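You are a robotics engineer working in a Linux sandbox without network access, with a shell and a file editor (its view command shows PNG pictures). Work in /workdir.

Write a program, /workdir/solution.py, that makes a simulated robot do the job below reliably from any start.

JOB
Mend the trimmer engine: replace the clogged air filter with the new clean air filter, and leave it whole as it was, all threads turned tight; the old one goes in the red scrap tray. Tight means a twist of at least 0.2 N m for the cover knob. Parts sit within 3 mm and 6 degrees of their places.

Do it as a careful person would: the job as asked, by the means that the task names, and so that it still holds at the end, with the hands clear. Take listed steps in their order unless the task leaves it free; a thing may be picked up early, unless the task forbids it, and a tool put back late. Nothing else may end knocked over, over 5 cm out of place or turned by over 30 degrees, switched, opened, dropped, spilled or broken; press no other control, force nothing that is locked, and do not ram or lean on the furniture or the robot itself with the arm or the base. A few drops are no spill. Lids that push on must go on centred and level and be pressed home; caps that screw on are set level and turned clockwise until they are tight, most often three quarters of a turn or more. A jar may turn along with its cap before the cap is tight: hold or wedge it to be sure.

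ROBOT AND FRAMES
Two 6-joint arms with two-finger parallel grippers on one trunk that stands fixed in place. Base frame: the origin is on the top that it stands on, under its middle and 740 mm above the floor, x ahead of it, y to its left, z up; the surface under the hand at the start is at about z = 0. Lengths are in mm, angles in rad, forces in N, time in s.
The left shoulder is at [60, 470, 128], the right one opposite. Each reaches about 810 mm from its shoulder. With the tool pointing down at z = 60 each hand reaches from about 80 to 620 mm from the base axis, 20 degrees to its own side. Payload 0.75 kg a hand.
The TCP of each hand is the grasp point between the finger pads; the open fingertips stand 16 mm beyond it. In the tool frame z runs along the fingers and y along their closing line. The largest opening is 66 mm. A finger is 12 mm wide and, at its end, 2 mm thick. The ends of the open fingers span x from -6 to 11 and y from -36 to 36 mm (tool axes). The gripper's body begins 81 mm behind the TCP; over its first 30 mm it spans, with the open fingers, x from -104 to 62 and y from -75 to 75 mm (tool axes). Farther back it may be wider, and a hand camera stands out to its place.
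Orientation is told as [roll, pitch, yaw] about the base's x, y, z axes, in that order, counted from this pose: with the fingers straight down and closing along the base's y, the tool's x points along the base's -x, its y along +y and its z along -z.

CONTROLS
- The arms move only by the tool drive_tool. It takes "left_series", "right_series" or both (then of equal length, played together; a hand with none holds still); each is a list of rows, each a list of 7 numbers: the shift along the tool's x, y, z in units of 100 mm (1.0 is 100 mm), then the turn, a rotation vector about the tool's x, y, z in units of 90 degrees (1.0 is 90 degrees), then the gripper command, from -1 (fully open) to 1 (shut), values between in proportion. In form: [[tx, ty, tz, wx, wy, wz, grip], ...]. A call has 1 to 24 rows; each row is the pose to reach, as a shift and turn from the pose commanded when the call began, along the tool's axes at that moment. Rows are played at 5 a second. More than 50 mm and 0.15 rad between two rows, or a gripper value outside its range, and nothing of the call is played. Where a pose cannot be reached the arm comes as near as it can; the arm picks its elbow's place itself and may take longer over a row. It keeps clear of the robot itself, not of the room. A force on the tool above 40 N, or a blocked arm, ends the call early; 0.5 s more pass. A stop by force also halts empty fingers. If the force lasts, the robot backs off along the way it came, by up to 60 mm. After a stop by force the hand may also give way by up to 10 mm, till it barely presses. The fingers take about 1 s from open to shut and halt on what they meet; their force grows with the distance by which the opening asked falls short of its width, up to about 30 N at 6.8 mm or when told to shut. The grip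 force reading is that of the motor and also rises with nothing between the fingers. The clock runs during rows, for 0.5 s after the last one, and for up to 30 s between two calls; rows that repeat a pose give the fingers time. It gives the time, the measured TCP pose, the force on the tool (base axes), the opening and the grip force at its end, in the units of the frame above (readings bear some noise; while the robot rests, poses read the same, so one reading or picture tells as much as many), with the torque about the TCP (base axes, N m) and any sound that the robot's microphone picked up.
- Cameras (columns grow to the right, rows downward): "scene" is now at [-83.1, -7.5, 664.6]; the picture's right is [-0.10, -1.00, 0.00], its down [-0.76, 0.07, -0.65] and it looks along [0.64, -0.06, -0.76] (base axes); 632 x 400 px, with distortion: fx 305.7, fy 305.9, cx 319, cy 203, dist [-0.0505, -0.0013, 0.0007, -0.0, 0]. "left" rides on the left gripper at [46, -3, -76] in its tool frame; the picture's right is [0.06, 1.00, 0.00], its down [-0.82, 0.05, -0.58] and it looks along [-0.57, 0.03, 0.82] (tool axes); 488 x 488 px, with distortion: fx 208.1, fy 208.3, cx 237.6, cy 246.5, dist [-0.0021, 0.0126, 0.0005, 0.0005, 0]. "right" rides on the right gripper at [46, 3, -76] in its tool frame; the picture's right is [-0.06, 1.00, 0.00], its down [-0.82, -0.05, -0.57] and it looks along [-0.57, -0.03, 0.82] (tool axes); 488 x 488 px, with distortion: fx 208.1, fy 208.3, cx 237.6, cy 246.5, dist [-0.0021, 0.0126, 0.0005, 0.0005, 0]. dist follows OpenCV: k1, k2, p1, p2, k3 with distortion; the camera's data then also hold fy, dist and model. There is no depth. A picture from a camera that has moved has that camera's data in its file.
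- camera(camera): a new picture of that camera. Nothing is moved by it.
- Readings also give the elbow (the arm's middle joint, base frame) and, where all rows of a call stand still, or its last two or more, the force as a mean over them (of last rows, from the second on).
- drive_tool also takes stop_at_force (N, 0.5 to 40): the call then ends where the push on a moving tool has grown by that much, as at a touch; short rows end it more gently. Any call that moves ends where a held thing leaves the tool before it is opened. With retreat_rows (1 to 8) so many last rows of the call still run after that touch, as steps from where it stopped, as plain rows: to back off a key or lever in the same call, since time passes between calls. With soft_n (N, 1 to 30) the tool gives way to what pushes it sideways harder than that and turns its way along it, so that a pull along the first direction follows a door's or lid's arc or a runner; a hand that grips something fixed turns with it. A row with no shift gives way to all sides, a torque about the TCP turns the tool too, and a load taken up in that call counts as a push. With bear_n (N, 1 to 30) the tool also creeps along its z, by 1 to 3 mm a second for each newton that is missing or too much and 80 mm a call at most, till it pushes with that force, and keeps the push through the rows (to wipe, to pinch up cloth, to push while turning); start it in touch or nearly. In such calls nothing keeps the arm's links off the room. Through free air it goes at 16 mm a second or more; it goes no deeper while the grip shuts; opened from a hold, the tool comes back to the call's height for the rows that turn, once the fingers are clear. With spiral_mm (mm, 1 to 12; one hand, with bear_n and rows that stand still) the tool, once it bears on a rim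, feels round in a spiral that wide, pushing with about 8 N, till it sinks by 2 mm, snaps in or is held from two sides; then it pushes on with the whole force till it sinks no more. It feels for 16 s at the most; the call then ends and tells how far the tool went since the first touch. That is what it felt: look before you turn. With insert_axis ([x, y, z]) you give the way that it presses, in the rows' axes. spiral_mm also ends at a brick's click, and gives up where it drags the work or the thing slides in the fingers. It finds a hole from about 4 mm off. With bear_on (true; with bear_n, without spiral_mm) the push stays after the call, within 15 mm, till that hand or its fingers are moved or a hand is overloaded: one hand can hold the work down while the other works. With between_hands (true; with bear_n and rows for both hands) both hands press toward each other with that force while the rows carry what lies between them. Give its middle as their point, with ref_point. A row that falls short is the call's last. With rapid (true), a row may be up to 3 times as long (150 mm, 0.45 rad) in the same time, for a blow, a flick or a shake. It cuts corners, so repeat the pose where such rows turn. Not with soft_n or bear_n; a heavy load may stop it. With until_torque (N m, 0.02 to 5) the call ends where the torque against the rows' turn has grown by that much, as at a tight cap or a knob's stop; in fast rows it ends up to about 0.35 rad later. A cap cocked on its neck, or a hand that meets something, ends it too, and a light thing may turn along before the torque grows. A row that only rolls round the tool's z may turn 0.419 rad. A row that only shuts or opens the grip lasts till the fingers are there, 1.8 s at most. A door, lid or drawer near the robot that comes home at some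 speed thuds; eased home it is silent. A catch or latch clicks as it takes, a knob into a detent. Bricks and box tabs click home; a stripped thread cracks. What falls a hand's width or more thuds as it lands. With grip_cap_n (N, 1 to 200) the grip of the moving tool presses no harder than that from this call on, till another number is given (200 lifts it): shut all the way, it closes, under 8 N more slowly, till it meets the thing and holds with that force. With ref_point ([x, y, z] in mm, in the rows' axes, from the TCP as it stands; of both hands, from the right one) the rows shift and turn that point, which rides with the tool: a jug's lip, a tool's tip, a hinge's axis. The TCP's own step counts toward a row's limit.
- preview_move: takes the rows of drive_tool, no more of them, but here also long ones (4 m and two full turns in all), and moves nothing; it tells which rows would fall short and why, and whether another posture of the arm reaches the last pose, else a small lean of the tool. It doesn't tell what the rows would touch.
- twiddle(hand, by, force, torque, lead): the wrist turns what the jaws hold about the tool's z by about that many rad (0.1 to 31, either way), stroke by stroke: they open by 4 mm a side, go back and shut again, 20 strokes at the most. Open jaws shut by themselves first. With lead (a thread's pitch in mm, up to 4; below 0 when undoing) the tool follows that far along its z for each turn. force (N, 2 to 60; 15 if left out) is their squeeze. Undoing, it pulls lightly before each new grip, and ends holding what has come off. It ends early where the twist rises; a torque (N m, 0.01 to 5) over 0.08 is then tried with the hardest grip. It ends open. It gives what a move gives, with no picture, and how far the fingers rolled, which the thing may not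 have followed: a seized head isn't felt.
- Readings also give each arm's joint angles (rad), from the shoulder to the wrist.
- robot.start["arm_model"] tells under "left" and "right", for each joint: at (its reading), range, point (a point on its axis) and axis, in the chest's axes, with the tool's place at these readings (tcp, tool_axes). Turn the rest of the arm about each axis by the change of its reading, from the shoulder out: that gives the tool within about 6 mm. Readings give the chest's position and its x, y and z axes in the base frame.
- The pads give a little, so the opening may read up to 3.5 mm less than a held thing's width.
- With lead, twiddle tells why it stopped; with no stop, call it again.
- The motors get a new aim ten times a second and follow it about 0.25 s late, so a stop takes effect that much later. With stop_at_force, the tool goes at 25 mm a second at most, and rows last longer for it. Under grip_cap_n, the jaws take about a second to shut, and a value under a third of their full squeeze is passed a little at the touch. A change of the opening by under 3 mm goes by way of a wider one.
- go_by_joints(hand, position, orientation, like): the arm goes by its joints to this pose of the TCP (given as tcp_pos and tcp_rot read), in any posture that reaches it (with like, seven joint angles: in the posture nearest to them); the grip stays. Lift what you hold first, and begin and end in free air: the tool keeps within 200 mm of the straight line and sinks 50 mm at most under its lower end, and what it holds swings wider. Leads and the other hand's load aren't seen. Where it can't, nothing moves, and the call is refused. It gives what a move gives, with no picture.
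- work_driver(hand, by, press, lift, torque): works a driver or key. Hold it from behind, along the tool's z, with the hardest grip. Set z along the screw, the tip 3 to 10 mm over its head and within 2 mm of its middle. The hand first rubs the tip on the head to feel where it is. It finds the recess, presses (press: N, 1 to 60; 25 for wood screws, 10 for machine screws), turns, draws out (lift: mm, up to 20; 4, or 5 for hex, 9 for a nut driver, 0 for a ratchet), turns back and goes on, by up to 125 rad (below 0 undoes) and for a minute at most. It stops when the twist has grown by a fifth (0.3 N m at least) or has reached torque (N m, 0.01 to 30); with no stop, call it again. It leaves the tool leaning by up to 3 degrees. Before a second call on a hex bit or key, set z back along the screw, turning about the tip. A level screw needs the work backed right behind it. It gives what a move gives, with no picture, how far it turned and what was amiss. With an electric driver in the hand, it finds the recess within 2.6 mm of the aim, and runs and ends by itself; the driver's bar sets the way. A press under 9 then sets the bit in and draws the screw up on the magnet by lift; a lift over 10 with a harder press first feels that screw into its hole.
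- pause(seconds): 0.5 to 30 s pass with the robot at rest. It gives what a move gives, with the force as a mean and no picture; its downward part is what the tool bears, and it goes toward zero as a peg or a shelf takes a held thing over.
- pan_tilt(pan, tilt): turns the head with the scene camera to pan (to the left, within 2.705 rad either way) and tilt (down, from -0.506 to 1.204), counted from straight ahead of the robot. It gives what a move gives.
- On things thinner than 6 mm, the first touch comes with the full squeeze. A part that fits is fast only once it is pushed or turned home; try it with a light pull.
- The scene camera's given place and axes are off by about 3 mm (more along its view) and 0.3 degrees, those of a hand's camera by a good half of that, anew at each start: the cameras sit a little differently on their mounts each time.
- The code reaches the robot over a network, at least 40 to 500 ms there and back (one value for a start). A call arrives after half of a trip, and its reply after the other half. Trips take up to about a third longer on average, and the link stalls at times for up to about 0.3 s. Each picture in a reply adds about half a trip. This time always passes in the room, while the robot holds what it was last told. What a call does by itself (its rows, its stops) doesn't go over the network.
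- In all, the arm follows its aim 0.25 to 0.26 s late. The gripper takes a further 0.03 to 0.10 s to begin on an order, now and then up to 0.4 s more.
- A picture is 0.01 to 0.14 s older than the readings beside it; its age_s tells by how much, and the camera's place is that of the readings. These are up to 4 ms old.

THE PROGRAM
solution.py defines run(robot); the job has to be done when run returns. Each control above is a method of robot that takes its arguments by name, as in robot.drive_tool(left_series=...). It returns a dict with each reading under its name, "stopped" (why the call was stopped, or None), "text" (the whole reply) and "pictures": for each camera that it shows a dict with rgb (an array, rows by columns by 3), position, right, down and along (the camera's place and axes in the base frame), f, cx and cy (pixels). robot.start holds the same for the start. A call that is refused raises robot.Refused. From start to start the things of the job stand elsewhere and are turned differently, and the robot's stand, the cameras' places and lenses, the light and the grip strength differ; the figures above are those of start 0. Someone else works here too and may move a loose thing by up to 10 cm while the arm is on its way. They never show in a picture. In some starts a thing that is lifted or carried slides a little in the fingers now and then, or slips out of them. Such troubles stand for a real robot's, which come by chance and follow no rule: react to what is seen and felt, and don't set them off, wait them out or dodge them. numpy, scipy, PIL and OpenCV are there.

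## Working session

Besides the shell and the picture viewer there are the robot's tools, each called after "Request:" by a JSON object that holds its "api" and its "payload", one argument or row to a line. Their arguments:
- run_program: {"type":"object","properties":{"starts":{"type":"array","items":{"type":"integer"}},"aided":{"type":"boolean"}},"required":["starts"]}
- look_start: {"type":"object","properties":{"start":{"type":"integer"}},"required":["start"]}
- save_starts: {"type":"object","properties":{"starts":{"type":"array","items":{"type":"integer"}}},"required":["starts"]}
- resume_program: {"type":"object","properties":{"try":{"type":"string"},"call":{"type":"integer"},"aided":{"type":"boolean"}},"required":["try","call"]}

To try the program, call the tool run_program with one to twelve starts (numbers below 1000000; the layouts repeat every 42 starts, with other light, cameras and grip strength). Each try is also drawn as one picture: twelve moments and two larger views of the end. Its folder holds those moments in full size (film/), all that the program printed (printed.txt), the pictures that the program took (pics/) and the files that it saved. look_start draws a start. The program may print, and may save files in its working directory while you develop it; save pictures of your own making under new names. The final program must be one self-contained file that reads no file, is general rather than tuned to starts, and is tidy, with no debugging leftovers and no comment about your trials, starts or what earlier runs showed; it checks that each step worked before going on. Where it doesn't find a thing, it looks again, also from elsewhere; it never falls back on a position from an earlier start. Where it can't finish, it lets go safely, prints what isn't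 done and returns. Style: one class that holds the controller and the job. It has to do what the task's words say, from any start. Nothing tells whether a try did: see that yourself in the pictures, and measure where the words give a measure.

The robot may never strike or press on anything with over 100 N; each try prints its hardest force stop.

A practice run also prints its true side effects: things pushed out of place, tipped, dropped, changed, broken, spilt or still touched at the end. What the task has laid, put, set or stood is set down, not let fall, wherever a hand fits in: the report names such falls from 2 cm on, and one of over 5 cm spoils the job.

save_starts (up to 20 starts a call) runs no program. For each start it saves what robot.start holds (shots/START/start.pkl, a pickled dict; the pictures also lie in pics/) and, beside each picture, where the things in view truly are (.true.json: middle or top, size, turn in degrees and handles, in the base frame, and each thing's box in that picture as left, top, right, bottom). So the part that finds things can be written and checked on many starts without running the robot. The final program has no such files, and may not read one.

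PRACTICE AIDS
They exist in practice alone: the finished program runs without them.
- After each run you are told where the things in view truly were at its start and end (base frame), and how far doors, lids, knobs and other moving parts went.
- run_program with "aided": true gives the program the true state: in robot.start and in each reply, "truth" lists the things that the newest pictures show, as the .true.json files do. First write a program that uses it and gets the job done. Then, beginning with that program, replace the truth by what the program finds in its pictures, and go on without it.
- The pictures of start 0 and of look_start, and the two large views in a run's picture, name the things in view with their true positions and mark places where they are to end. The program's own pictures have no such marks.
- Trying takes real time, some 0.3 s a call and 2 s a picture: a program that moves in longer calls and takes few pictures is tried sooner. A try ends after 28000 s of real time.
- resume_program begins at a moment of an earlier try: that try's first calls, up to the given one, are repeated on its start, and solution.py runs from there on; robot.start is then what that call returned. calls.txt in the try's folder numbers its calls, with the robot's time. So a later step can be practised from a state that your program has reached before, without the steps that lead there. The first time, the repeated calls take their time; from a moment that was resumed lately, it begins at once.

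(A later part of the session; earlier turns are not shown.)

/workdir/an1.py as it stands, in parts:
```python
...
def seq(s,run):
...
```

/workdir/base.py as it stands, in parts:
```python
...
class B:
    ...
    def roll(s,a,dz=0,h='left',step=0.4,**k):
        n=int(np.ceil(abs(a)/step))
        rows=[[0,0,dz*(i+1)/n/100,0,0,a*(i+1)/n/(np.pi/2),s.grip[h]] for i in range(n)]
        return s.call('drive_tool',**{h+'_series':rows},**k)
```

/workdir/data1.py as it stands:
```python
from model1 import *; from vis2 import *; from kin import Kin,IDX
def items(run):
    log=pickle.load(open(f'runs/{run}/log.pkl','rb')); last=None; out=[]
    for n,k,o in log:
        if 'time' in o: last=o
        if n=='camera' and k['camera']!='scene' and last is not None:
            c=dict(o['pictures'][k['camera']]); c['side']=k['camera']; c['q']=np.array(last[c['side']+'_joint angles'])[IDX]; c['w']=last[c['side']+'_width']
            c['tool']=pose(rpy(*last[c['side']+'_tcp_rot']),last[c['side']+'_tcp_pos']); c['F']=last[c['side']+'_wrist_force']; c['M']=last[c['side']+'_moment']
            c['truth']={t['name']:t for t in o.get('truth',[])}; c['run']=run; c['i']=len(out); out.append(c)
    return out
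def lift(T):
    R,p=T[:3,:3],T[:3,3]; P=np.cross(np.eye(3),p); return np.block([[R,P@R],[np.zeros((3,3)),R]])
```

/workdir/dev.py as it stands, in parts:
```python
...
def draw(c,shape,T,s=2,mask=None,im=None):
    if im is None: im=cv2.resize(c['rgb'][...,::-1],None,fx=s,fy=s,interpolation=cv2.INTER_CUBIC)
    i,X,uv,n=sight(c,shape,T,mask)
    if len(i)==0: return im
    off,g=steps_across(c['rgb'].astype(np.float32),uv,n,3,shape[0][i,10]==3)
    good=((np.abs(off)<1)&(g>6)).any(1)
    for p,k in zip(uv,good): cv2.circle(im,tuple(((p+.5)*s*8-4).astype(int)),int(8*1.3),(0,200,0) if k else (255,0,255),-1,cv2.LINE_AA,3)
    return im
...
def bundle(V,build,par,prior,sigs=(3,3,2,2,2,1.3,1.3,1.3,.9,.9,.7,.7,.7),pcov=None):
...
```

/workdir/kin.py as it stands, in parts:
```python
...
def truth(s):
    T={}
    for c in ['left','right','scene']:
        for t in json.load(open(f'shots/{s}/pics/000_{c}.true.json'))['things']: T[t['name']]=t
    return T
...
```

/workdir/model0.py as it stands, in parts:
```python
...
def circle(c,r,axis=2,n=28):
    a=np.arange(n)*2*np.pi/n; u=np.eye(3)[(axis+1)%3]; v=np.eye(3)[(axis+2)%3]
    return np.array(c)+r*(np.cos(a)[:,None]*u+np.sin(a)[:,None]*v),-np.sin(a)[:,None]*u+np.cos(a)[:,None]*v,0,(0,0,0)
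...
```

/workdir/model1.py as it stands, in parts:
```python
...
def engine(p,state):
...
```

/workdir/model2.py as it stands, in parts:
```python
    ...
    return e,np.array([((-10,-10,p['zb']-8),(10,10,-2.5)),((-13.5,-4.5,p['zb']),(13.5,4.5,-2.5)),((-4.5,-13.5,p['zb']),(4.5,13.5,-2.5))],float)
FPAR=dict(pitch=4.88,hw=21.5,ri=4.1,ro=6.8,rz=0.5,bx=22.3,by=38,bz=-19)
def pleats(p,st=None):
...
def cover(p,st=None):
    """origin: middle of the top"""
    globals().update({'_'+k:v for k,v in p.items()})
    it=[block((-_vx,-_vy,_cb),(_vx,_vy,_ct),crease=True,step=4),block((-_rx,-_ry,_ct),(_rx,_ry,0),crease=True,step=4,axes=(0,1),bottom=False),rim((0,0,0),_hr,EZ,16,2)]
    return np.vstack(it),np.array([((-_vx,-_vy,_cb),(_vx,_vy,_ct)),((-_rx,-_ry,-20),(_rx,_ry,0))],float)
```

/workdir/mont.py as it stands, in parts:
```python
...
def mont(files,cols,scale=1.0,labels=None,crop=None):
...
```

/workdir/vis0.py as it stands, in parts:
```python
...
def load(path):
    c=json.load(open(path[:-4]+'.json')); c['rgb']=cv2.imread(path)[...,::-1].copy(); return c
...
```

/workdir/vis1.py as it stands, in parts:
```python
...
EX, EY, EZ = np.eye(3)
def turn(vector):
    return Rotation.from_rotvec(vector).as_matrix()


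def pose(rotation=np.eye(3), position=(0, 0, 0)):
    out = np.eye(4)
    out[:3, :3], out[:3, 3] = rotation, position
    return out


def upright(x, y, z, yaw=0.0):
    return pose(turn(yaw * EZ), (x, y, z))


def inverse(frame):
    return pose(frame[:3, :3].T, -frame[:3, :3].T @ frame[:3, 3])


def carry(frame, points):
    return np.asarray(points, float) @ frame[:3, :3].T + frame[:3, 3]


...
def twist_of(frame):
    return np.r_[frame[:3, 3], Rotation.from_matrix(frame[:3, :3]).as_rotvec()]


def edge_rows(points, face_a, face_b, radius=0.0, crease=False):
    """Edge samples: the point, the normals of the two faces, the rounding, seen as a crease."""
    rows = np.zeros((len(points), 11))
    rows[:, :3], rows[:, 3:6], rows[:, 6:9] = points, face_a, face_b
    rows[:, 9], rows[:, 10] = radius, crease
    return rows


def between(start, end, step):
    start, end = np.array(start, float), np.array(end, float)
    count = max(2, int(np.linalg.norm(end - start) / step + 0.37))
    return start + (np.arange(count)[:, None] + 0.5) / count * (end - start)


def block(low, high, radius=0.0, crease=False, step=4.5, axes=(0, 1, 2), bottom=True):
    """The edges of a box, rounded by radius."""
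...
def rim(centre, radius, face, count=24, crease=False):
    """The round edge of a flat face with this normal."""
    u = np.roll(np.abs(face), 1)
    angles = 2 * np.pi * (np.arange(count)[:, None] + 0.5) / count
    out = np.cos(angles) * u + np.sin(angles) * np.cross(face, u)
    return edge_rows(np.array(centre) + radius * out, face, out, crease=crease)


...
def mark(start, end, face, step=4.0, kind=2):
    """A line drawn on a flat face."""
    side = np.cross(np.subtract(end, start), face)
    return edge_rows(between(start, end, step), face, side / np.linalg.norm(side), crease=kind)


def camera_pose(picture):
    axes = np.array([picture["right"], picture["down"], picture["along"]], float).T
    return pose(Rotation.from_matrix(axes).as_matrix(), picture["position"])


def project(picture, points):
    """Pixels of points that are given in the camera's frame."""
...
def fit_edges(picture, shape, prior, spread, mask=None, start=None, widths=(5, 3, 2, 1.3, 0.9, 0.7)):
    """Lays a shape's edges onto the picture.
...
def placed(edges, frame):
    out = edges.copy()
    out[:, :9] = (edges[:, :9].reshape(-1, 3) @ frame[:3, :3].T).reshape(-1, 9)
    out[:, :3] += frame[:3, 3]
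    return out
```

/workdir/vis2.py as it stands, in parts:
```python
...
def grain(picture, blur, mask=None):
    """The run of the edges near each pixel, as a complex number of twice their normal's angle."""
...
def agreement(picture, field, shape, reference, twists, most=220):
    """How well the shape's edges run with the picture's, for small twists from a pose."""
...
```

View /workdir/v/a.png

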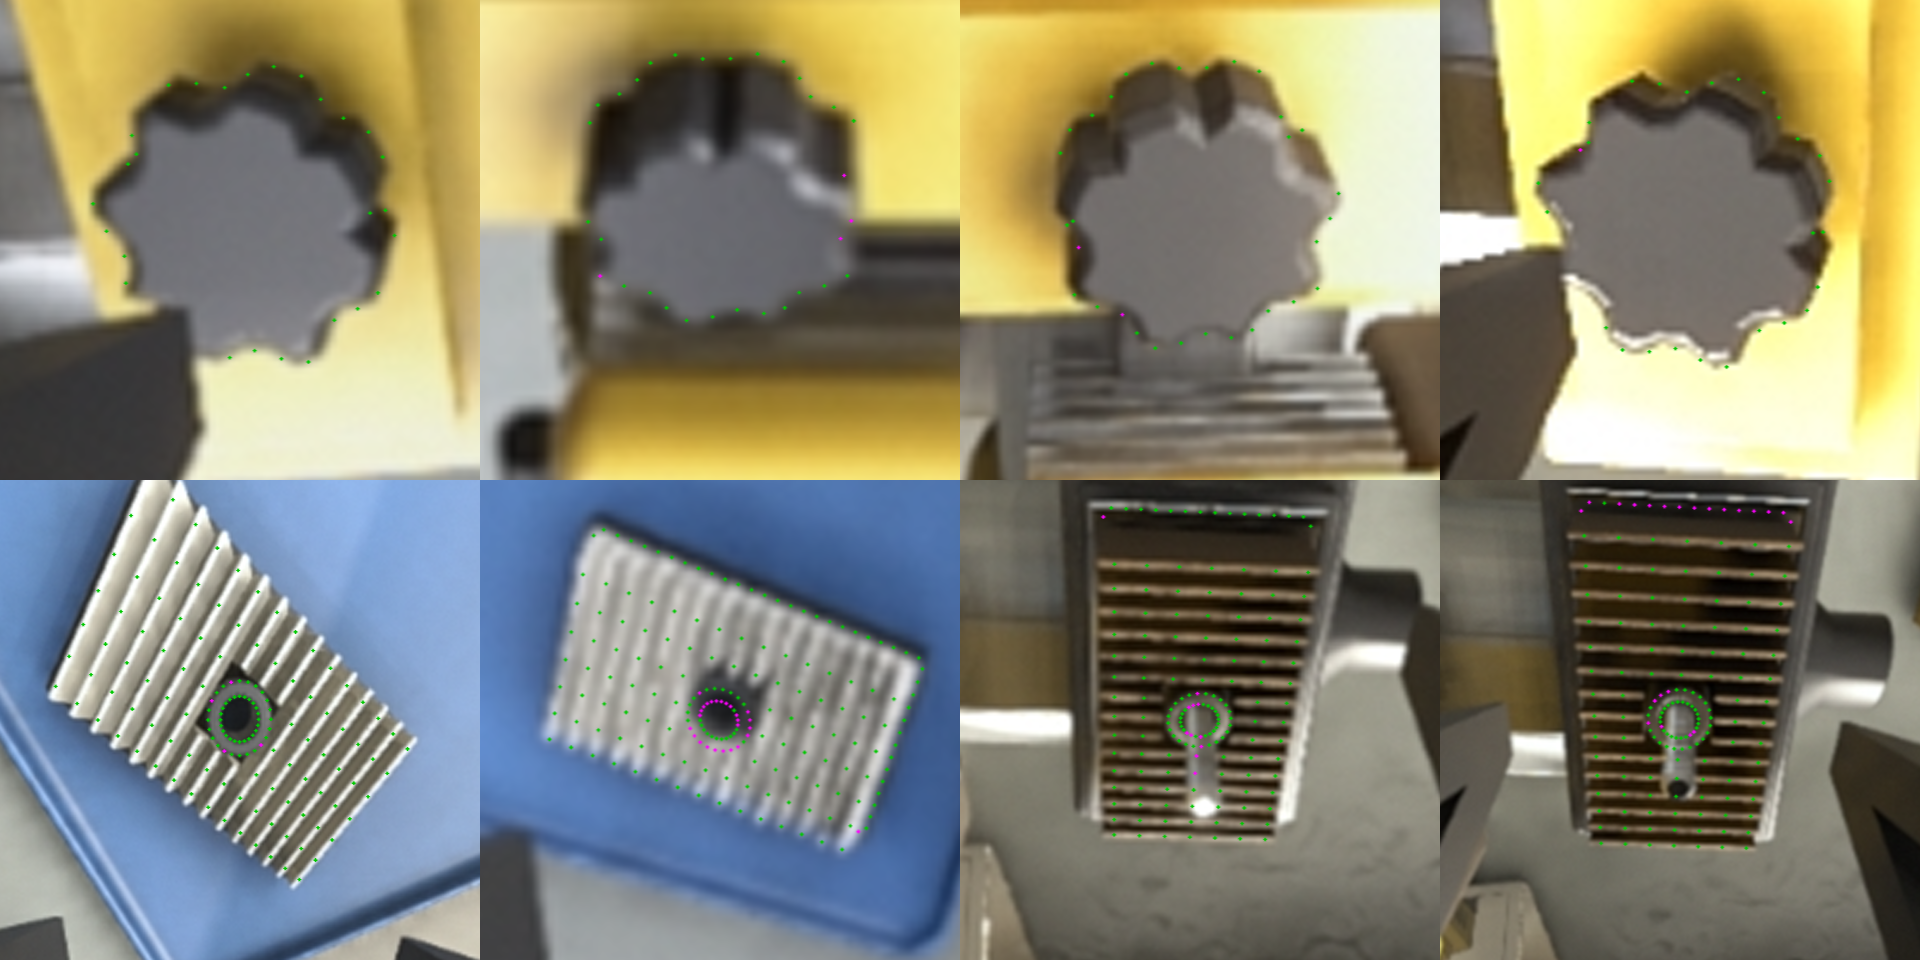

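```bash
cd /workdir; sed -i 's/pitch=4.88/pitch=4.83/; s/bx=22.3,by=38,bz=-19/bx=22,by=37.7,bz=-20/' model2.py; cat > an9.py <<'EOF'
from model2 import *; from kin import truth
ims=[]
for s in range(44):
    c=pickle.load(open(f'shots/{s}/start.pkl','rb'))['pictures']['scene']; t=truth(s)['clean air filter']
    uv=project(c,carry(inverse(camera_pose(c)),t['centre']))
    ims.append(cv2.resize(cv2.getRectSubPix(c['rgb'][...,::-1].copy(),(56,56),tuple(uv)),None,fx=3,fy=3,interpolation=cv2.INTER_CUBIC))
cv2.imwrite('v/a.png',mont(ims,11,1,range(44)))
EOF
python3 an9.py
```

```text
(no output)
```

View /workdir/v/a.png

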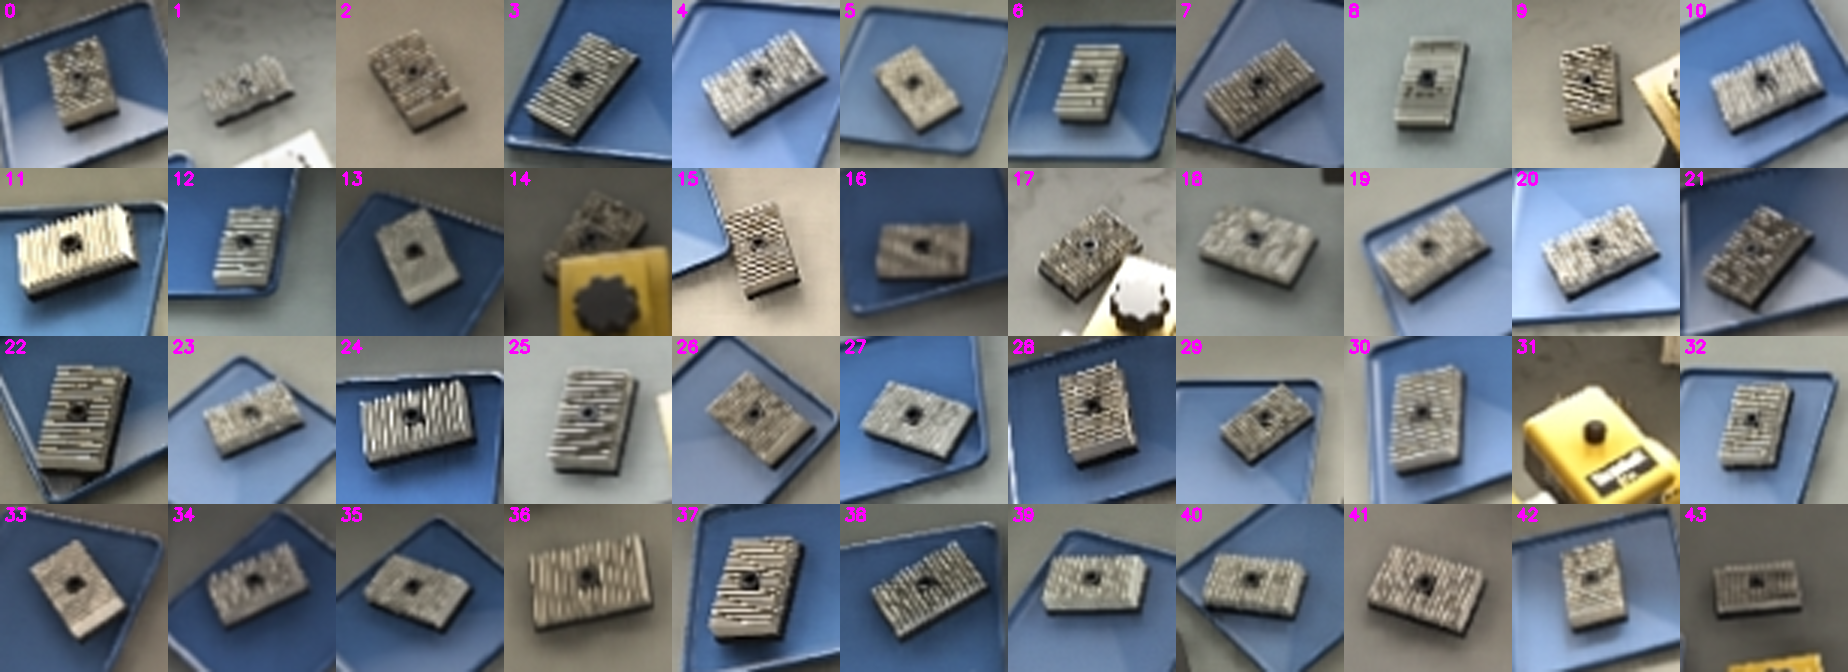

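```bash
cd /workdir; cat >> vis2.py <<'EOF'


def scan(picture, camera, shape, height, centre, extent, yaws, mask=None, keep=4):
    """The likeliest upright poses of a shape whose origin is at this height, within a rectangle."""
    field, to_camera, found = grain(picture, 2.0, mask), inverse(camera), []
    tiles = [np.linspace(-half, half, 2 * int(np.ceil(half / 50)) + 1)[1::2] for half in extent]
    for x in centre[0] + tiles[0]:
        for y in centre[1] + tiles[1]:
            depth = carry(to_camera, (x, y, height))[2]
            if depth < 40:
                continue
            step = 3 * depth / picture["f"]
            spans = [np.arange(-half / len(tile), half / len(tile) + step, step) for half, tile in zip(extent, tiles)]
            shifts = np.stack(np.meshgrid(*spans, [0.0]), -1).reshape(-1, 3)
            for yaw in yaws:
                frame = upright(x, y, height, yaw)
                twists = np.c_[shifts @ frame[:3, :3], 0 * shifts]
                scores = agreement(picture, field, shape, to_camera @ frame, twists)
                best = np.argmax(scores)
                found.append((scores[best], upright(*(shifts[best] + (x, y, height)), yaw)))
    found.sort(key=lambda item: -item[0])
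    chosen = []
    for score, frame in found:
        if len(chosen) < keep and all(np.linalg.norm(frame[:3, 3] - other[:3, 3]) > 12 for _, other in chosen):
            chosen.append((score, frame))
    return chosen
EOF
cat > an10.py <<'EOF'
from model2 import *; from kin import truth; import time,sys
np.set_printoptions(precision=1,suppress=True,linewidth=220)
sh=engine(PAR,'knob'); out={}
for s in range(int(sys.argv[1]),44,2):
    c=pickle.load(open(f'shots/{s}/start.pkl','rb'))['pictures']['scene']; t=truth(s)['cover knob']; C=camera_pose(c); t0=time.time()
    E=upright(*t['centre'][:2],150,np.radians(t['yaw']))
    R=scan(c,C,sh,150,(280,20),(200,250),np.arange(0,6.28,np.pi/20))
    F=[fit_edges(c,sh,inverse(C)@f,np.diag([12,12,3,.006,.006,.15])**2,widths=(3,2,1.3,.9,.7)) for sc,f in R]
    tw=twist_of(inverse(E)@C@F[0][0]); print(s,[round(float(r[0]),2) for r in R],[round(float(f[1]),2) for f in F],tw[:3],np.degrees(tw[5]).round(1),'%.1fs'%(time.time()-t0),flush=True)
EOF
(python3 an10.py 0 > o0 & python3 an10.py 1 > o1; wait); sort -n o0 o1
```

```text
0 [0.39, 0.25, 0.25, 0.21] [0.78, 0.78, 0.37, 0.47] [-1.9  1.3 -1.5] -0.2 7.5s
1 [0.36, 0.26, 0.2, 0.2] [0.76, 0.5, 0.34, 0.44] [-4.8 -0.4 -2.2] 0.3 7.5s
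2 [0.4, 0.25, 0.23, 0.22] [0.73, 0.73, 0.41, 0.5] [-1.9  3.  -0.3] 0.3 11.3s
3 [0.41, 0.3, 0.24, 0.24] [0.83, 0.83, 0.5, 0.47] [-3.3  1.6 -2.5] -0.3 8.3s
4 [0.44, 0.31, 0.24, 0.2] [0.81, 0.48, 0.51, 0.41] [-0.6  6.5 -5.1] 0.1 11.3s
5 [0.38, 0.37, 0.29, 0.28] [0.79, 0.79, 0.49, 0.44] [-6.5 -3.6  0. ] -0.0 6.9s
6 [0.37, 0.25, 0.24, 0.21] [0.8, 0.44, 0.43, 0.33] [ 0.4  0.3 -1.8] 0.3 6.5s
7 [0.39, 0.24, 0.23, 0.18] [0.83, 0.47, 0.43, 0.24] [ 0.6  0.2 -4.5] -0.1 12.7s
8 [0.39, 0.33, 0.29, 0.24] [0.82, 0.83, 0.51, 0.5] [ 2.4  3.4 -4.3] -0.2 7.1s
9 [0.42, 0.25, 0.24, 0.24] [0.81, 0.56, 0.81, 0.49] [-4.2  1.5 -2.3] 0.0 6.8s
10 [0.41, 0.24, 0.23, 0.19] [0.77, 0.46, 0.48, 0.41] [-0.2  1.7 -5.1] 0.3 8.7s
11 [0.44, 0.25, 0.22, 0.2] [0.84, 0.52, 0.33, 0.42] [-2.8  3.4  0.5] 0.0 10.7s
12 [0.38, 0.25, 0.25, 0.21] [0.76, 0.5, 0.53, 0.47] [0.9 2.7 2.6] -0.0 7.4s
13 [0.35, 0.33, 0.25, 0.21] [0.79, 0.79, 0.46, 0.44] [ 5.  -1.7  0.7] -0.1 7.3s
14 [0.4, 0.23, 0.23, 0.2] [0.77, 0.37, 0.77, 0.38] [ 4.2  5.1 -0.4] -0.1 9.3s
15 [0.38, 0.25, 0.24, 0.23] [0.79, 0.46, 0.51, 0.4] [ 3.1  5.5 -5.9] -0.6 6.4s
16 [0.4, 0.34, 0.28, 0.23] [0.84, 0.84, 0.43, 0.41] [-0.9  2.6 -4.2] -0.5 8.6s
17 [0.36, 0.23, 0.23, 0.2] [0.82, 0.82, 0.47, 0.49] [ 1.5 -1.7  1.3] 0.4 8.4s
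18 [0.43, 0.28, 0.27, 0.22] [0.76, 0.42, 0.39, 0.32] [-3.4  7.3 -1.8] -0.1 11.6s
19 [0.41, 0.25, 0.24, 0.2] [0.83, 0.5, 0.42, 0.22] [ 0.1  2.7 -3.8] -0.1 11.3s
20 [0.37, 0.22, 0.22, 0.19] [0.8, 0.41, 0.41, 0.36] [-0.9  4.6 -3.5] 0.2 9.0s
21 [0.42, 0.23, 0.21, 0.19] [0.77, 0.43, 0.26, 0.48] [-5.   0.2 -4. ] -0.2 8.4s
22 [0.41, 0.25, 0.24, 0.22] [0.8, 0.51, 0.4, 0.45] [ 0.5 -0.1  0.3] 0.2 9.9s
23 [0.39, 0.26, 0.23, 0.23] [0.76, 0.49, 0.43, 0.45] [ 2.   1.9 -2.2] 0.5 9.8s
24 [0.39, 0.23, 0.23, 0.22] [0.8, 0.47, 0.42, 0.47] [-1.9  0.1 -2. ] 0.6 10.2s
25 [0.41, 0.28, 0.26, 0.22] [0.79, 0.49, 0.52, 0.44] [ 3.   2.6 -4.6] 0.3 9.4s
26 [0.39, 0.23, 0.22, 0.22] [0.81, 0.37, 0.49, 0.45] [ 1.   2.8 -6.7] -0.5 7.0s
27 [0.41, 0.25, 0.24, 0.24] [0.84, 0.51, 0.84, 0.47] [-3.5  4.6 -2.6] -0.1 8.4s
28 [0.39, 0.24, 0.23, 0.22] [0.84, 0.51, 0.43, 0.45] [ 2.7  6.  -2.4] 0.2 7.2s
29 [0.38, 0.25, 0.25, 0.21] [0.82, 0.53, 0.45, 0.53] [ 3.9  4.  -6.9] -0.3 7.3s
30 [0.39, 0.24, 0.2, 0.19] [0.83, 0.47, 0.2, 0.33] [1.2 1.4 1.9] 0.3 7.6s
31 [0.4, 0.26, 0.25, 0.2] [0.83, 0.53, 0.47, 0.35] [-2.3  2.9 -2.7] 0.0 5.8s
32 [0.39, 0.34, 0.31, 0.28] [0.82, 0.53, 0.53, 0.5] [-5.9  0.3 -0.8] -0.6 8.1s
33 [0.41, 0.29, 0.27, 0.23] [0.81, 0.57, 0.51, 0.57] [-3.2  2.2  0.4] -0.1 9.7s
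34 [0.39, 0.32, 0.24, 0.2] [0.77, 0.77, 0.38, 0.42] [ 2.4  4.9 -1.6] -0.2 6.7s
35 [0.39, 0.34, 0.24, 0.23] [0.82, 0.82, 0.46, 0.55] [-1.7 -2.3 -3. ] -0.7 9.3s
36 [0.42, 0.25, 0.23, 0.22] [0.8, 0.47, 0.48, 0.34] [3.2 3.7 1.4] 0.2 8.9s
37 [0.41, 0.24, 0.23, 0.2] [0.81, 0.48, 0.48, 0.32] [ 1.5  1.7 -0.5] 0.1 8.8s
38 [0.41, 0.28, 0.25, 0.22] [0.84, 0.47, 0.39, 0.47] [-1.1  3.5 -5. ] 0.1 7.0s
39 [0.39, 0.26, 0.2, 0.2] [0.81, 0.48, 0.45, 0.43] [ 2.1  2.9 -2.1] 0.1 7.3s
40 [0.44, 0.29, 0.27, 0.27] [0.83, 0.48, 0.83, 0.83] [-3.2  5.2 -1.7] 0.0 6.8s
41 [0.43, 0.3, 0.23, 0.2] [0.82, 0.82, 0.47, 0.43] [-1.4  1.1 -3. ] 0.1 6.7s
42 [0.39, 0.24, 0.22, 0.21] [0.79, 0.5, 0.44, 0.44] [-1.   3.8 -1.1] -0.2 10.3s
43 [0.39, 0.28, 0.26, 0.24] [0.82, 0.47, 0.46, 0.4] [-4.1  2.  -3.7] 0.3 10.4s
```

```bash
cd /workdir; cat >> vis2.py <<'EOF'


def plan_view(picture, camera, height, xs, ys, mask=None):
    """The picture as seen from above, on a level plane, and where that is known."""
    x, y = np.meshgrid(xs, ys, indexing="ij")
    seen = carry(inverse(camera), np.dstack([x, y, np.full_like(x, height)]))
    at = project(picture, seen).astype(np.float32)
    clear = np.ones(picture["rgb"].shape[:2], np.uint8) if mask is None else 1 - mask
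    known = (cv2.remap(clear, at[..., 0], at[..., 1], cv2.INTER_NEAREST) > 0) & (seen[..., 2] > 30)
    return cv2.remap(picture["rgb"], at[..., 0], at[..., 1], cv2.INTER_LINEAR).astype(np.float32), known


def shadow(picture, in_camera, solids, margin=0.0):
    """A mask of the pixels that these boxes cover."""
    mask = np.zeros(picture["rgb"].shape[:2], np.uint8)
    for low, high in solids:
        corners = np.stack(np.meshgrid(*zip(low - margin, high + margin)), -1).reshape(-1, 3)
        cv2.fillConvexPoly(mask, cv2.convexHull(project(picture, carry(in_camera, corners)).astype(np.int32)), 1)
    return mask
EOF
cat > an11.py <<'EOF'
from model2 import *; from kin import truth; import time,sys
np.set_printoptions(precision=2,suppress=True,linewidth=220)
sh=engine(PAR,'knob')
coarse=(np.vstack([block((-22,-35,-20),(22,35,0),step=5),block((-22,-37.7,-22),(22,37.7,-20),step=5,axes=(0,1),bottom=True)[::2],rim((0,0,0),7,EZ,12,2)]),np.array([((-22,-35,-22),(22,35,0))],float))
xs,ys=np.arange(60,600,1.5),np.arange(-450,520,1.5)
def G(a,s): return cv2.GaussianBlur(a,(0,0),s/1.5)
for s in range(int(sys.argv[1]),44,2):
    c=pickle.load(open(f'shots/{s}/start.pkl','rb'))['pictures']['scene']; t=truth(s)['cover knob']; C=camera_pose(c); t0=time.time()
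    E=upright(*t['centre'][:2],150,np.radians(t['yaw'])); m=shadow(c,inverse(C)@E,sh[1],2)
    im,known=plan_view(c,C,24,xs,ys,m); g=np.log(im.mean(2)+10)
    k=np.hypot(*np.mgrid[-15:16,-15:16])*1.5; ring=((k>11)&(k<19)).astype(np.float32); ring/=ring.sum()
    a=np.arange(8)*np.pi/4; g5=G(g,3.5)
    around=np.stack([np.roll(g5,(round(10*np.cos(x)),round(10*np.sin(x))),(0,1)) for x in a]); dot=np.sort(around,0)[1]-g5
    sat=G(im,9); sat=(sat.max(2)-sat.min(2))/(sat.max(2)+10)
    dot=np.where(known&(sat<.33),dot,0); pk=np.argwhere((dot==cv2.dilate(dot,np.ones((13,13))))&(dot>.08)); pk=pk[np.argsort(-dot[tuple(pk.T)])][:40]
    field=grain(c,1.3,m); out=[]
    for i,j in pk:
        tw=np.c_[np.stack(np.meshgrid([-3,0,3],[-3,0,3],[0]),-1).reshape(-1,3),np.zeros((9,3))]
        sc=[agreement(c,field,coarse,inverse(C)@upright(xs[i],ys[j],24,y),tw).max() for y in np.arange(0,np.pi,np.pi/16)]
        y=np.argmax(sc)*np.pi/16
        f=fit_edges(c,coarse,inverse(C)@upright(xs[i],ys[j],24,y),np.diag([3,3,2,.01,.01,.1])**2,m,widths=(1.5,1,.7))
        u=np.linspace(-1,1,15); P=carry(upright(i,j,0,y),np.stack(np.meshgrid(u*36/1.5,u*52/1.5,[0]),-1))[:,:,0]; P=np.concatenate([P[0],P[-1],P[:,0],P[:,-1]]).astype(int)
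        tex=np.abs(g-G(g,2.5))[P[:,0].clip(0,len(xs)-1),P[:,1].clip(0,len(ys)-1)]; 
        out.append((max(sc),f[1],dot[i,j],np.median(tex),xs[i],ys[j],y))
    out=np.array(out); F=truth(s)['clean air filter']; d=np.linalg.norm(out[:,4:6]-F['centre'][:2],axis=1); ok=d<15
    score=out[:,0]+out[:,1]*.5-out[:,3]*3
    print(s,len(out),'true',out[ok,:4],score[ok],'rank',(score>score[ok].max()).sum() if ok.any() else None,'dyaw',((np.degrees(out[ok,6])-F['yaw']+90)%180-90).round(),'false',out[~ok][np.argmax(score[~ok])],score[~ok].max().round(2),'%.1fs'%(time.time()-t0),flush=True)
EOF
(python3 an11.py 0 > o0 & python3 an11.py 1 > o1; wait); sort -n o0 o1 | sed 's/  */ /g'
```

```text
 [0.13 0.54 0.21 0. ]] [0.71 0.39] rank 0 dyaw [ 2. -10.] false [ 0.19 0.65 0.9 0.03 502.5 -300. 0. ] 0.42 0.7s
0 40 true [[0.3 0.81 0.35 0.02]] [0.64] rank 0 dyaw [2.] false [ 0.24 0.71 0.22 0.01 367.5 310.5 1.96] 0.57 0.8s
1 40 true [[0.18 0.8 0.31 0. ]] [0.57] rank 0 dyaw [2.] false [ 0.17 0.64 0.9 0.02 496.5 -301.5 0.2 ] 0.42 0.8s
2 40 true [[0.28 0.78 0.47 0. ]] [0.66] rank 0 dyaw [-3.] false [ 0.14 0.47 0.75 0. 588. -24. 1.57] 0.37 0.8s
3 40 true [[0.39 0.82 0.94 0.03]] [0.71] rank 0 dyaw [2.] false [ 0.16 0.53 0.28 0.01 562.5 -349.5 0. ] 0.4 0.7s
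4 40 true [[0.37 0.87 0.76 0.01]] [0.79] rank 0 dyaw [2.] false [ 0.14 0.61 0.31 0.02 514.5 -450. 1.18] 0.39 0.8s
5 40 true [[0.41 0.79 0.83 0. ]] [0.79] rank 0 dyaw [1.] false [ 0.19 0.6 0.55 0.01 337.5 288. 1.37] 0.48 0.7s
6 40 true [[0.36 0.88 0.66 0.02]] [0.75] rank 0 dyaw [-6.] false [ 0.15 0.61 0.51 0.02 459. -396. 1.57] 0.4 0.8s
7 40 true [[0.33 0.84 0.65 0.01]] [0.73] rank 0 dyaw [-2.] false [ 0.18 0.51 0.85 0.02 462. -403.5 0.2 ] 0.36 0.7s
8 40 true [[0.33 0.85 0.71 0. ]] [0.74] rank 0 dyaw [5.] false [ 0.18 0.6 0.97 0.03 453. -391.5 0. ] 0.4 0.8s
9 40 true [[0.29 0.84 0.58 0. ]] [0.7] rank 0 dyaw [-4.] false [ 0.14 0.62 0.27 0.02 430.5 -223.5 1.37] 0.39 0.7s
10 40 true [[0.35 0.88 0.85 0.01]] [0.77] rank 0 dyaw [-6.] false [ 0.15 0.56 0.32 0. 589.5 -169.5 0.39] 0.42 0.8s
11 40 true [[0.39 0.77 1.32 0.01]] [0.74] rank 0 dyaw [4.] false [ 0.15 0.59 0.22 0.02 513. -141. 1.57] 0.38 0.7s
12 40 true [[0.36 0.79 0.88 0.01]] [0.73] rank 0 dyaw [-6.] false [ 0.18 0.62 0.22 0.03 447. -448.5 0.2 ] 0.41 0.8s
13 40 true [[0.41 0.82 1.03 0.01]] [0.79] rank 0 dyaw [-2.] false [ 0.14 0.54 0.3 0.01 553.5 -351. 1.37] 0.38 0.7s
14 40 true [[0.09 0.59 0.56 0.01]] [0.36] rank 1 dyaw [4.] false [ 0.17 0.53 0.33 0.01 553.5 -370.5 1.37] 0.42 0.8s
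15 40 true [[0.31 0.86 0.61 0. ]] [0.72] rank 0 dyaw [-0.] false [ 0.16 0.51 0.52 0. 195. 192. 0.39] 0.4 0.7s
16 40 true [[0.36 0.71 0.86 0.01]] [0.7] rank 0 dyaw [3.] false [ 0.15 0.56 0.25 0.01 423. -306. 1.18] 0.39 0.7s
17 40 true [[0.21 0.78 0.36 0. ]] [0.59] rank 0 dyaw [0.] false [ 0.06 0.73 0.5 0.01 348. 139.5 0.79] 0.4 0.7s
18 40 true [[0.29 0.78 0.66 0. ]] [0.67] rank 0 dyaw [8.] false [ 0.2 0.59 0.27 0.01 565.5 -268.5 1.37] 0.45 0.8s
19 40 true [[0.35 0.84 0.68 0.02]] [0.73] rank 0 dyaw [-3.] false [ 0.16 0.54 0.92 0.02 465. -357. 0. ] 0.38 0.7s
20 40 true [[0.33 0.9 0.73 0. ]] [0.76] rank 0 dyaw [-6.] false [ 0.18 0.57 0.4 0.01 573. -274.5 1.37] 0.43 0.7s
21 40 true [[0.31 0.79 0.25 0.01]] [0.68] rank 0 dyaw [0.] false [ 0.18 0.59 0.89 0.02 475.5 -430.5 0.2 ] 0.43 0.7s
22 40 true [[0.37 0.82 0.9 0.01]] [0.76] rank 0 dyaw [0.] false [ 0.16 0.5 0.39 0.01 535.5 -295.5 1.37] 0.39 0.7s
23 40 true [[0.29 0.87 0.62 0.01]] [0.71] rank 0 dyaw [3.] false [ 0.14 0.62 0.66 0. 382.5 268.5 0.98] 0.44 0.7s
24 40 true [[0.37 0.66 1.06 0.01]] [0.66] rank 0 dyaw [6.] false [ 0.19 0.61 0.19 0.03 445.5 -450. 0.2 ] 0.41 0.7s
25 40 true [[0.33 0.78 0.39 0. ]] [0.71] rank 0 dyaw [-2.] false [ 0.15 0.59 0.87 0.02 435. -415.5 0.39] 0.38 0.7s
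26 40 true [[0.32 0.81 0.71 0.02]] [0.68] rank 0 dyaw [2.] false [ 0.18 0.62 0.5 0.02 598.5 -202.5 1.57] 0.44 0.7s
27 40 true [[0.42 0.84 1.16 0.01]] [0.82] rank 0 dyaw [2.] false [ 0.17 0.65 0.27 0.01 532.5 -288. 1.57] 0.46 0.7s
28 40 true [[0.37 0.76 0.97 0.01]] [0.73] rank 0 dyaw [4.] false [ 0.14 0.57 0.3 0. 589.5 -141. 0.39] 0.42 0.7s
29 40 true [[0.34 0.89 0.66 0.01]] [0.76] rank 0 dyaw [2.] false [ 0.16 0.64 0.24 0.01 327. 255. 1.57] 0.46 0.7s
30 40 true [[0.39 0.85 0.73 0.03]] [0.72] rank 0 dyaw [1.] false [ 0.23 0.61 0.62 0.01 205.5 357. 1.57] 0.51 0.7s
31 40 true [] [] rank None dyaw [] false [ 0.11 0.58 0.36 0.01 598.5 -315. 1.18] 0.37 0.7s
32 40 true [[0.36 0.84 0.71 0.05]] [0.63] rank 0 dyaw [-3.] false [ 0.14 0.67 0.56 0.02 492. -436.5 1.57] 0.41 0.7s
33 40 true [[0.39 0.84 1.19 0.01]] [0.78] rank 0 dyaw [-4.] false [ 0.19 0.64 0.27 0.03 489. -432. 0. ] 0.43 0.7s
34 40 true [[0.35 0.69 0.89 0.01]] [0.66] rank 0 dyaw [-10.] false [ 0.15 0.5 0.61 0.01 565.5 -249. 1.37] 0.37 0.7s
35 40 true [[0.38 0.74 0.98 0.03]] [0.67] rank 0 dyaw [6.] false [ 0.15 0.59 0.38 0. 573. -430.5 1.37] 0.44 0.7s
36 40 true [[0.33 0.79 0.79 0. ]] [0.72] rank 0 dyaw [4.] false [ 0.14 0.52 0.29 0.01 540. -405. 1.37] 0.37 0.8s
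37 40 true [[0.41 0.86 1.01 0.02]] [0.78] rank 0 dyaw [0.] false [ 0.18 0.59 0.55 0.01 264. 382.5 0.2 ] 0.45 0.7s
38 40 true [[0.34 0.72 0.74 0.01]] [0.67] rank 0 dyaw [-2.] false [ 0.12 0.59 1.07 0. 592.5 -192. 1.57] 0.4 0.8s
39 40 true [[0.41 0.66 0.87 0.02]] [0.67] rank 0 dyaw [-3.] false [ 0.17 0.62 0.24 0.02 493.5 -202.5 1.37] 0.42 0.7s
40 40 true [[0.38 0.92 0.94 0.01]] [0.8] rank 0 dyaw [-3.] false [ 0.15 0.5 0.3 0.02 516. -280.5 1.37] 0.35 0.7s
41 40 true [[0.35 0.83 0.95 0. ]] [0.76] rank 0 dyaw [-3.] false [ 0.14 0.59 0.38 0.01 550.5 -258. 1.37] 0.42 0.7s
42 40 true [[0.35 0.79 0.67 0.01]] [0.71] rank 0 dyaw [2.] false [ 0.19 0.6 0.89 0.01 456. -432. 0.2 ] 0.44 0.7s
43 40 true [[0.31 0.84 0.76 0.01]
```

```bash
cd /workdir; cat > an12.py <<'EOF'
from an1 import *
for s,run in [(10,'012_start10'),(20,'012_start20'),(28,'012_start28'),(39,'012_start39')]:
    S=seq(s,run)[2:32]; e=np.array([x[1] for x in S])*1e3; dq=np.array([x[2] for x in S])*1e3
    print(s,[ '%.1f±%.1f (%.1f)'%((e[dq[:,j]>3,j].mean()+e[dq[:,j]<-3,j].mean())/2,(e[dq[:,j]>3,j].mean()-e[dq[:,j]<-3,j].mean())/2,(e[dq[:,j]>3,j].std()+e[dq[:,j]<-3,j].std())/2) for j in range(6)])
d=pickle.load(open('shots/10/start.pkl','rb')); print(d['arm_model']['left']); print(d.keys())
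EOF
python3 an12.py; cat > an13.py <<'EOF'
from model2 import *; from kin import truth
ims=[]
for s in (10,20,28,33):
    c=pickle.load(open(f'shots/{s}/start.pkl','rb'))['pictures']['scene']; t=truth(s)['engine leaflet']; T=inverse(camera_pose(c))@upright(*t['centre'][:2],0,np.radians(t['yaw']))
    im=cv2.resize(c['rgb'][...,::-1],None,fx=2,fy=2,interpolation=cv2.INTER_CUBIC); sz=np.array(t['size'])/2; print(t['size'])
    e=block((-sz[0],-sz[1],0),(sz[0],sz[1],2*sz[2]),step=6)
    for p in project(c,carry(T,e[:,:3])): cv2.circle(im,tuple((p*2+.5).astype(int)),1,(255,0,255),-1)
    ims.append(im[:520,560:])
cv2.imwrite('v/a.png',mont(ims,2,1))
EOF
python3 an13.py
```

```text
10 ['-1.8±2.6 (1.3)', '-5.7±11.5 (2.1)', '3.0±8.3 (2.8)', '1.0±4.0 (1.8)', '-3.7±6.3 (2.4)', '-3.5±4.0 (2.9)']
20 ['-2.7±2.5 (1.4)', '-9.7±10.9 (3.3)', '1.6±8.0 (3.0)', '6.3±4.7 (2.1)', '-2.8±5.3 (2.9)', '-1.9±4.0 (2.4)']
28 ['-3.3±2.7 (2.1)', '-6.9±10.4 (2.2)', '-1.1±9.5 (2.2)', '7.8±4.6 (1.9)', '-1.8±4.3 (2.9)', '-3.0±4.8 (2.2)']
39 ['-1.4±2.2 (1.3)', '-7.6±9.5 (7.9)', '1.0±9.5 (3.1)', '4.9±4.4 (3.7)', '-1.4±5.1 (3.8)', '-0.4±4.1 (2.6)']
{'at': [0.86376, 0.08465, 0.0, 1.14075, -0.00035, 1.92929, 0.86097], 'range': [[-3.05433, 3.05433], [-1.81514, 1.22173], [0.0, 0.0], [0.03491, 3.10669], [-3.05433, 3.05433], [-1.8326, 2.19911], [-3.05433, 3.05433]], 'point': [[60.0, 470.0, -48.0], [60.0, 470.0, 0.0], [60.0, 470.0, 0.0], [115.0, 405.6, 293.9], [237.3, 262.6, 361.7], [298.4, 191.0, 395.5], [297.5, 192.1, 290.8]], 'axis': [[0.0, 0.0, -1.0], [0.7602, 0.6496, 0.0], [0.0, 0.0, 0.0], [0.7602, 0.6496, 0.0], [-0.6113, 0.7153, -0.3386], [0.7602, 0.6497, 0.0003], [0.0082, -0.01, 0.9999]], 'slides': [False, False, False, False, False, False, False], 'tcp': [296.8, 193.0, 195.8], 'tool_axes': [[-1.0, 0.0019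, 0.0075], [0.002, 0.9999, 0.01], [-0.0074, 0.01, -0.9999]]}
dict_keys(['stopped', 'text', 'time', 'left_tcp_pos', 'left_tcp_rot', 'left_wrist_force', 'left_moment', 'left_width', 'left_gripper_force', 'left_joint angles', 'left_elbow', 'right_tcp_pos', 'right_tcp_rot', 'right_wrist_force', 'right_moment', 'right_width', 'right_gripper_force', 'right_joint angles', 'right_elbow', 'chest position', 'chest axes', 'head pan, tilt', 'pictures', 'arm_model'])
[420.0, 193.0, 265.0]
[420.0, 193.0, 265.0]
[420.0, 193.0, 265.0]
[420.0, 193.0, 265.0]
```

View /workdir/v/a.png

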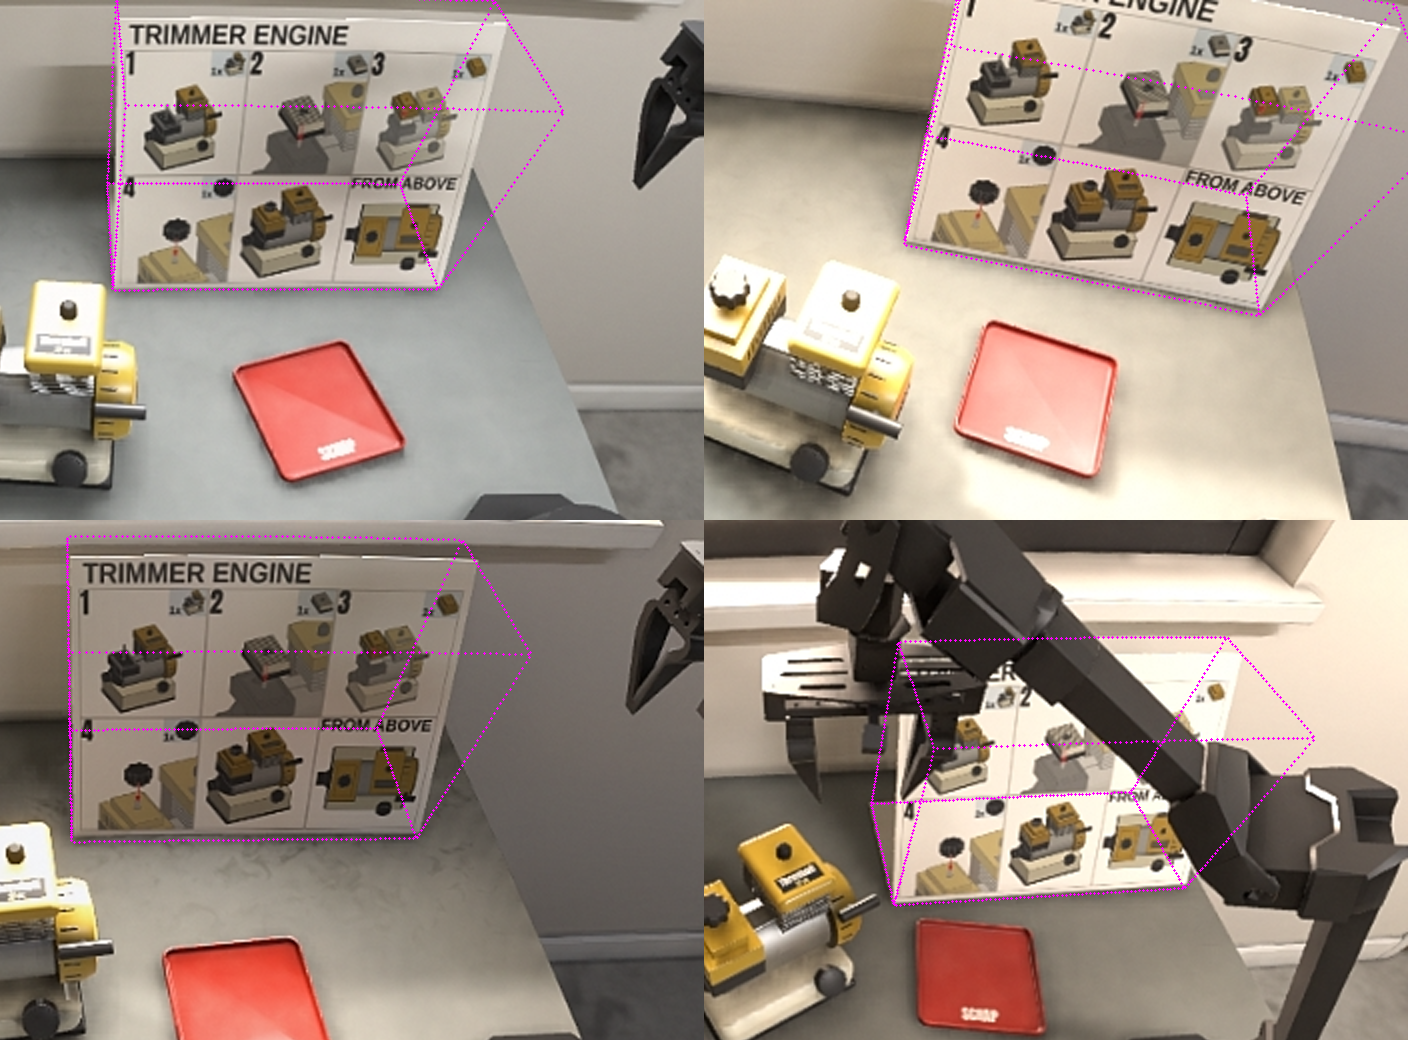

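```bash
cd /workdir; cat >> model2.py <<'EOF'
LP=dict(lean=30,L=305,a=9,b=135,c=262,gx=67,ex=202)
def leaflet(p,st=None):
    e=[mark((-210,y,0),(210,y,0),EZ,12) for y in(0,p['L'])]+[mark((x,0,0),(x,p['L'],0),EZ,12) for x in(-210,210)]
    e+=[mark((-200,y,0),(200,y,0),EZ,12) for y in(p['b'],p['c'])]+[mark((x,10,0),(x,260,0),EZ,12) for x in(-p['gx'],p['gx'])]
    return placed(np.vstack(e),pose(turn(EX*np.radians(90-p['lean'])))),np.zeros((0,2,3))
TP=dict(o=75,i=72,h=12,f=4,b=74)
def tray(p,st=None):
    e=[]
    for k in range(4):
        e+=[placed(np.vstack([edge_rows(between((p['o'],-66,p['h']),(p['o'],66,p['h']),7),EZ,EX),edge_rows(between((p['b'],-66,0),(p['b'],66,0),7),-EZ,EX)]),upright(0,0,0,k*np.pi/2))]
    return np.vstack(e),np.zeros((0,2,3))
EOF
cat > an13.py <<'EOF'
from model2 import *; from kin import truth
W=[];X=[]
for s in range(44):
    c=pickle.load(open(f'shots/{s}/start.pkl','rb'))['pictures']['scene']; T=truth(s); c['state']=0; c['mask']=None; C=inverse(camera_pose(c))
    if 'engine leaflet' in T and s%2==0:
        t=T['engine leaflet']; d=dict(c); d['T0']=C@upright(*t['centre'][:2],0,np.radians(t['yaw']))@upright(0,-96.5,0); d['T']=d['T0']; d['cov']=np.diag([4,4,3,.005,.005,.01])**2; W.append(d)
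    for n in('blue spares tray','red scrap tray'):
        if n in T and s%2: t=T[n]; d=dict(c); d['T0']=C@upright(*t['centre'][:2],0,np.radians(t['yaw'])); d['T']=d['T0']; d['cov']=np.diag([4,4,3,.005,.005,.01])**2; X.append(d)
lp=bundle(W,leaflet,LP,dict(L=10,b=10,c=10),sigs=(5,5,4,4,3,3,2,2,2,1.3,1.3,1,1,.7))
for c in pickle.load(open('V3b.pkl','rb')):
    if c['i'] in(30,31,32,33,37,39,40): t=truth(c['s0'])['blue spares tray']; c['T']=c['T0']=c['T']@inverse(c['E'])@upright(*t['centre'][:2],0,np.radians(t['yaw'])); c['cov']=np.diag([3,3,1,.005,.005,.02])**2; X.append(c)
tp=bundle(X,tray,TP,{},sigs=(3,3,2,2,2,1.3,1.3,1,1,.7))
cv2.imwrite('v/a.png',mont([draw(c,leaflet(lp),c['T'],1.5)[:400,400:] for c in W[5:15:3]]+[draw(c,tray(tp),c['T'],1.12,c['mask'])[:400] for c in X[-9:-1:4]],3,1))
EOF
python3 an13.py
```

```text
lean=29.6(0.1) L=299.6(0.2) a=9.0(4.0) b=137.8(0.2) c=268.4(0.2) gx=67.9(0.1) ex=202.0(4.0)
support 0.724 [0.54 0.54 0.58 0.58 0.6  0.61 0.63 0.63]
o=72.8(0.1) i=72.0(4.0) h=11.5(0.4) f=4.0(4.0) b=69.1(0.2)
support 0.848 [0.49 0.61 0.61 0.66 0.67 0.68 0.69 0.69]
```

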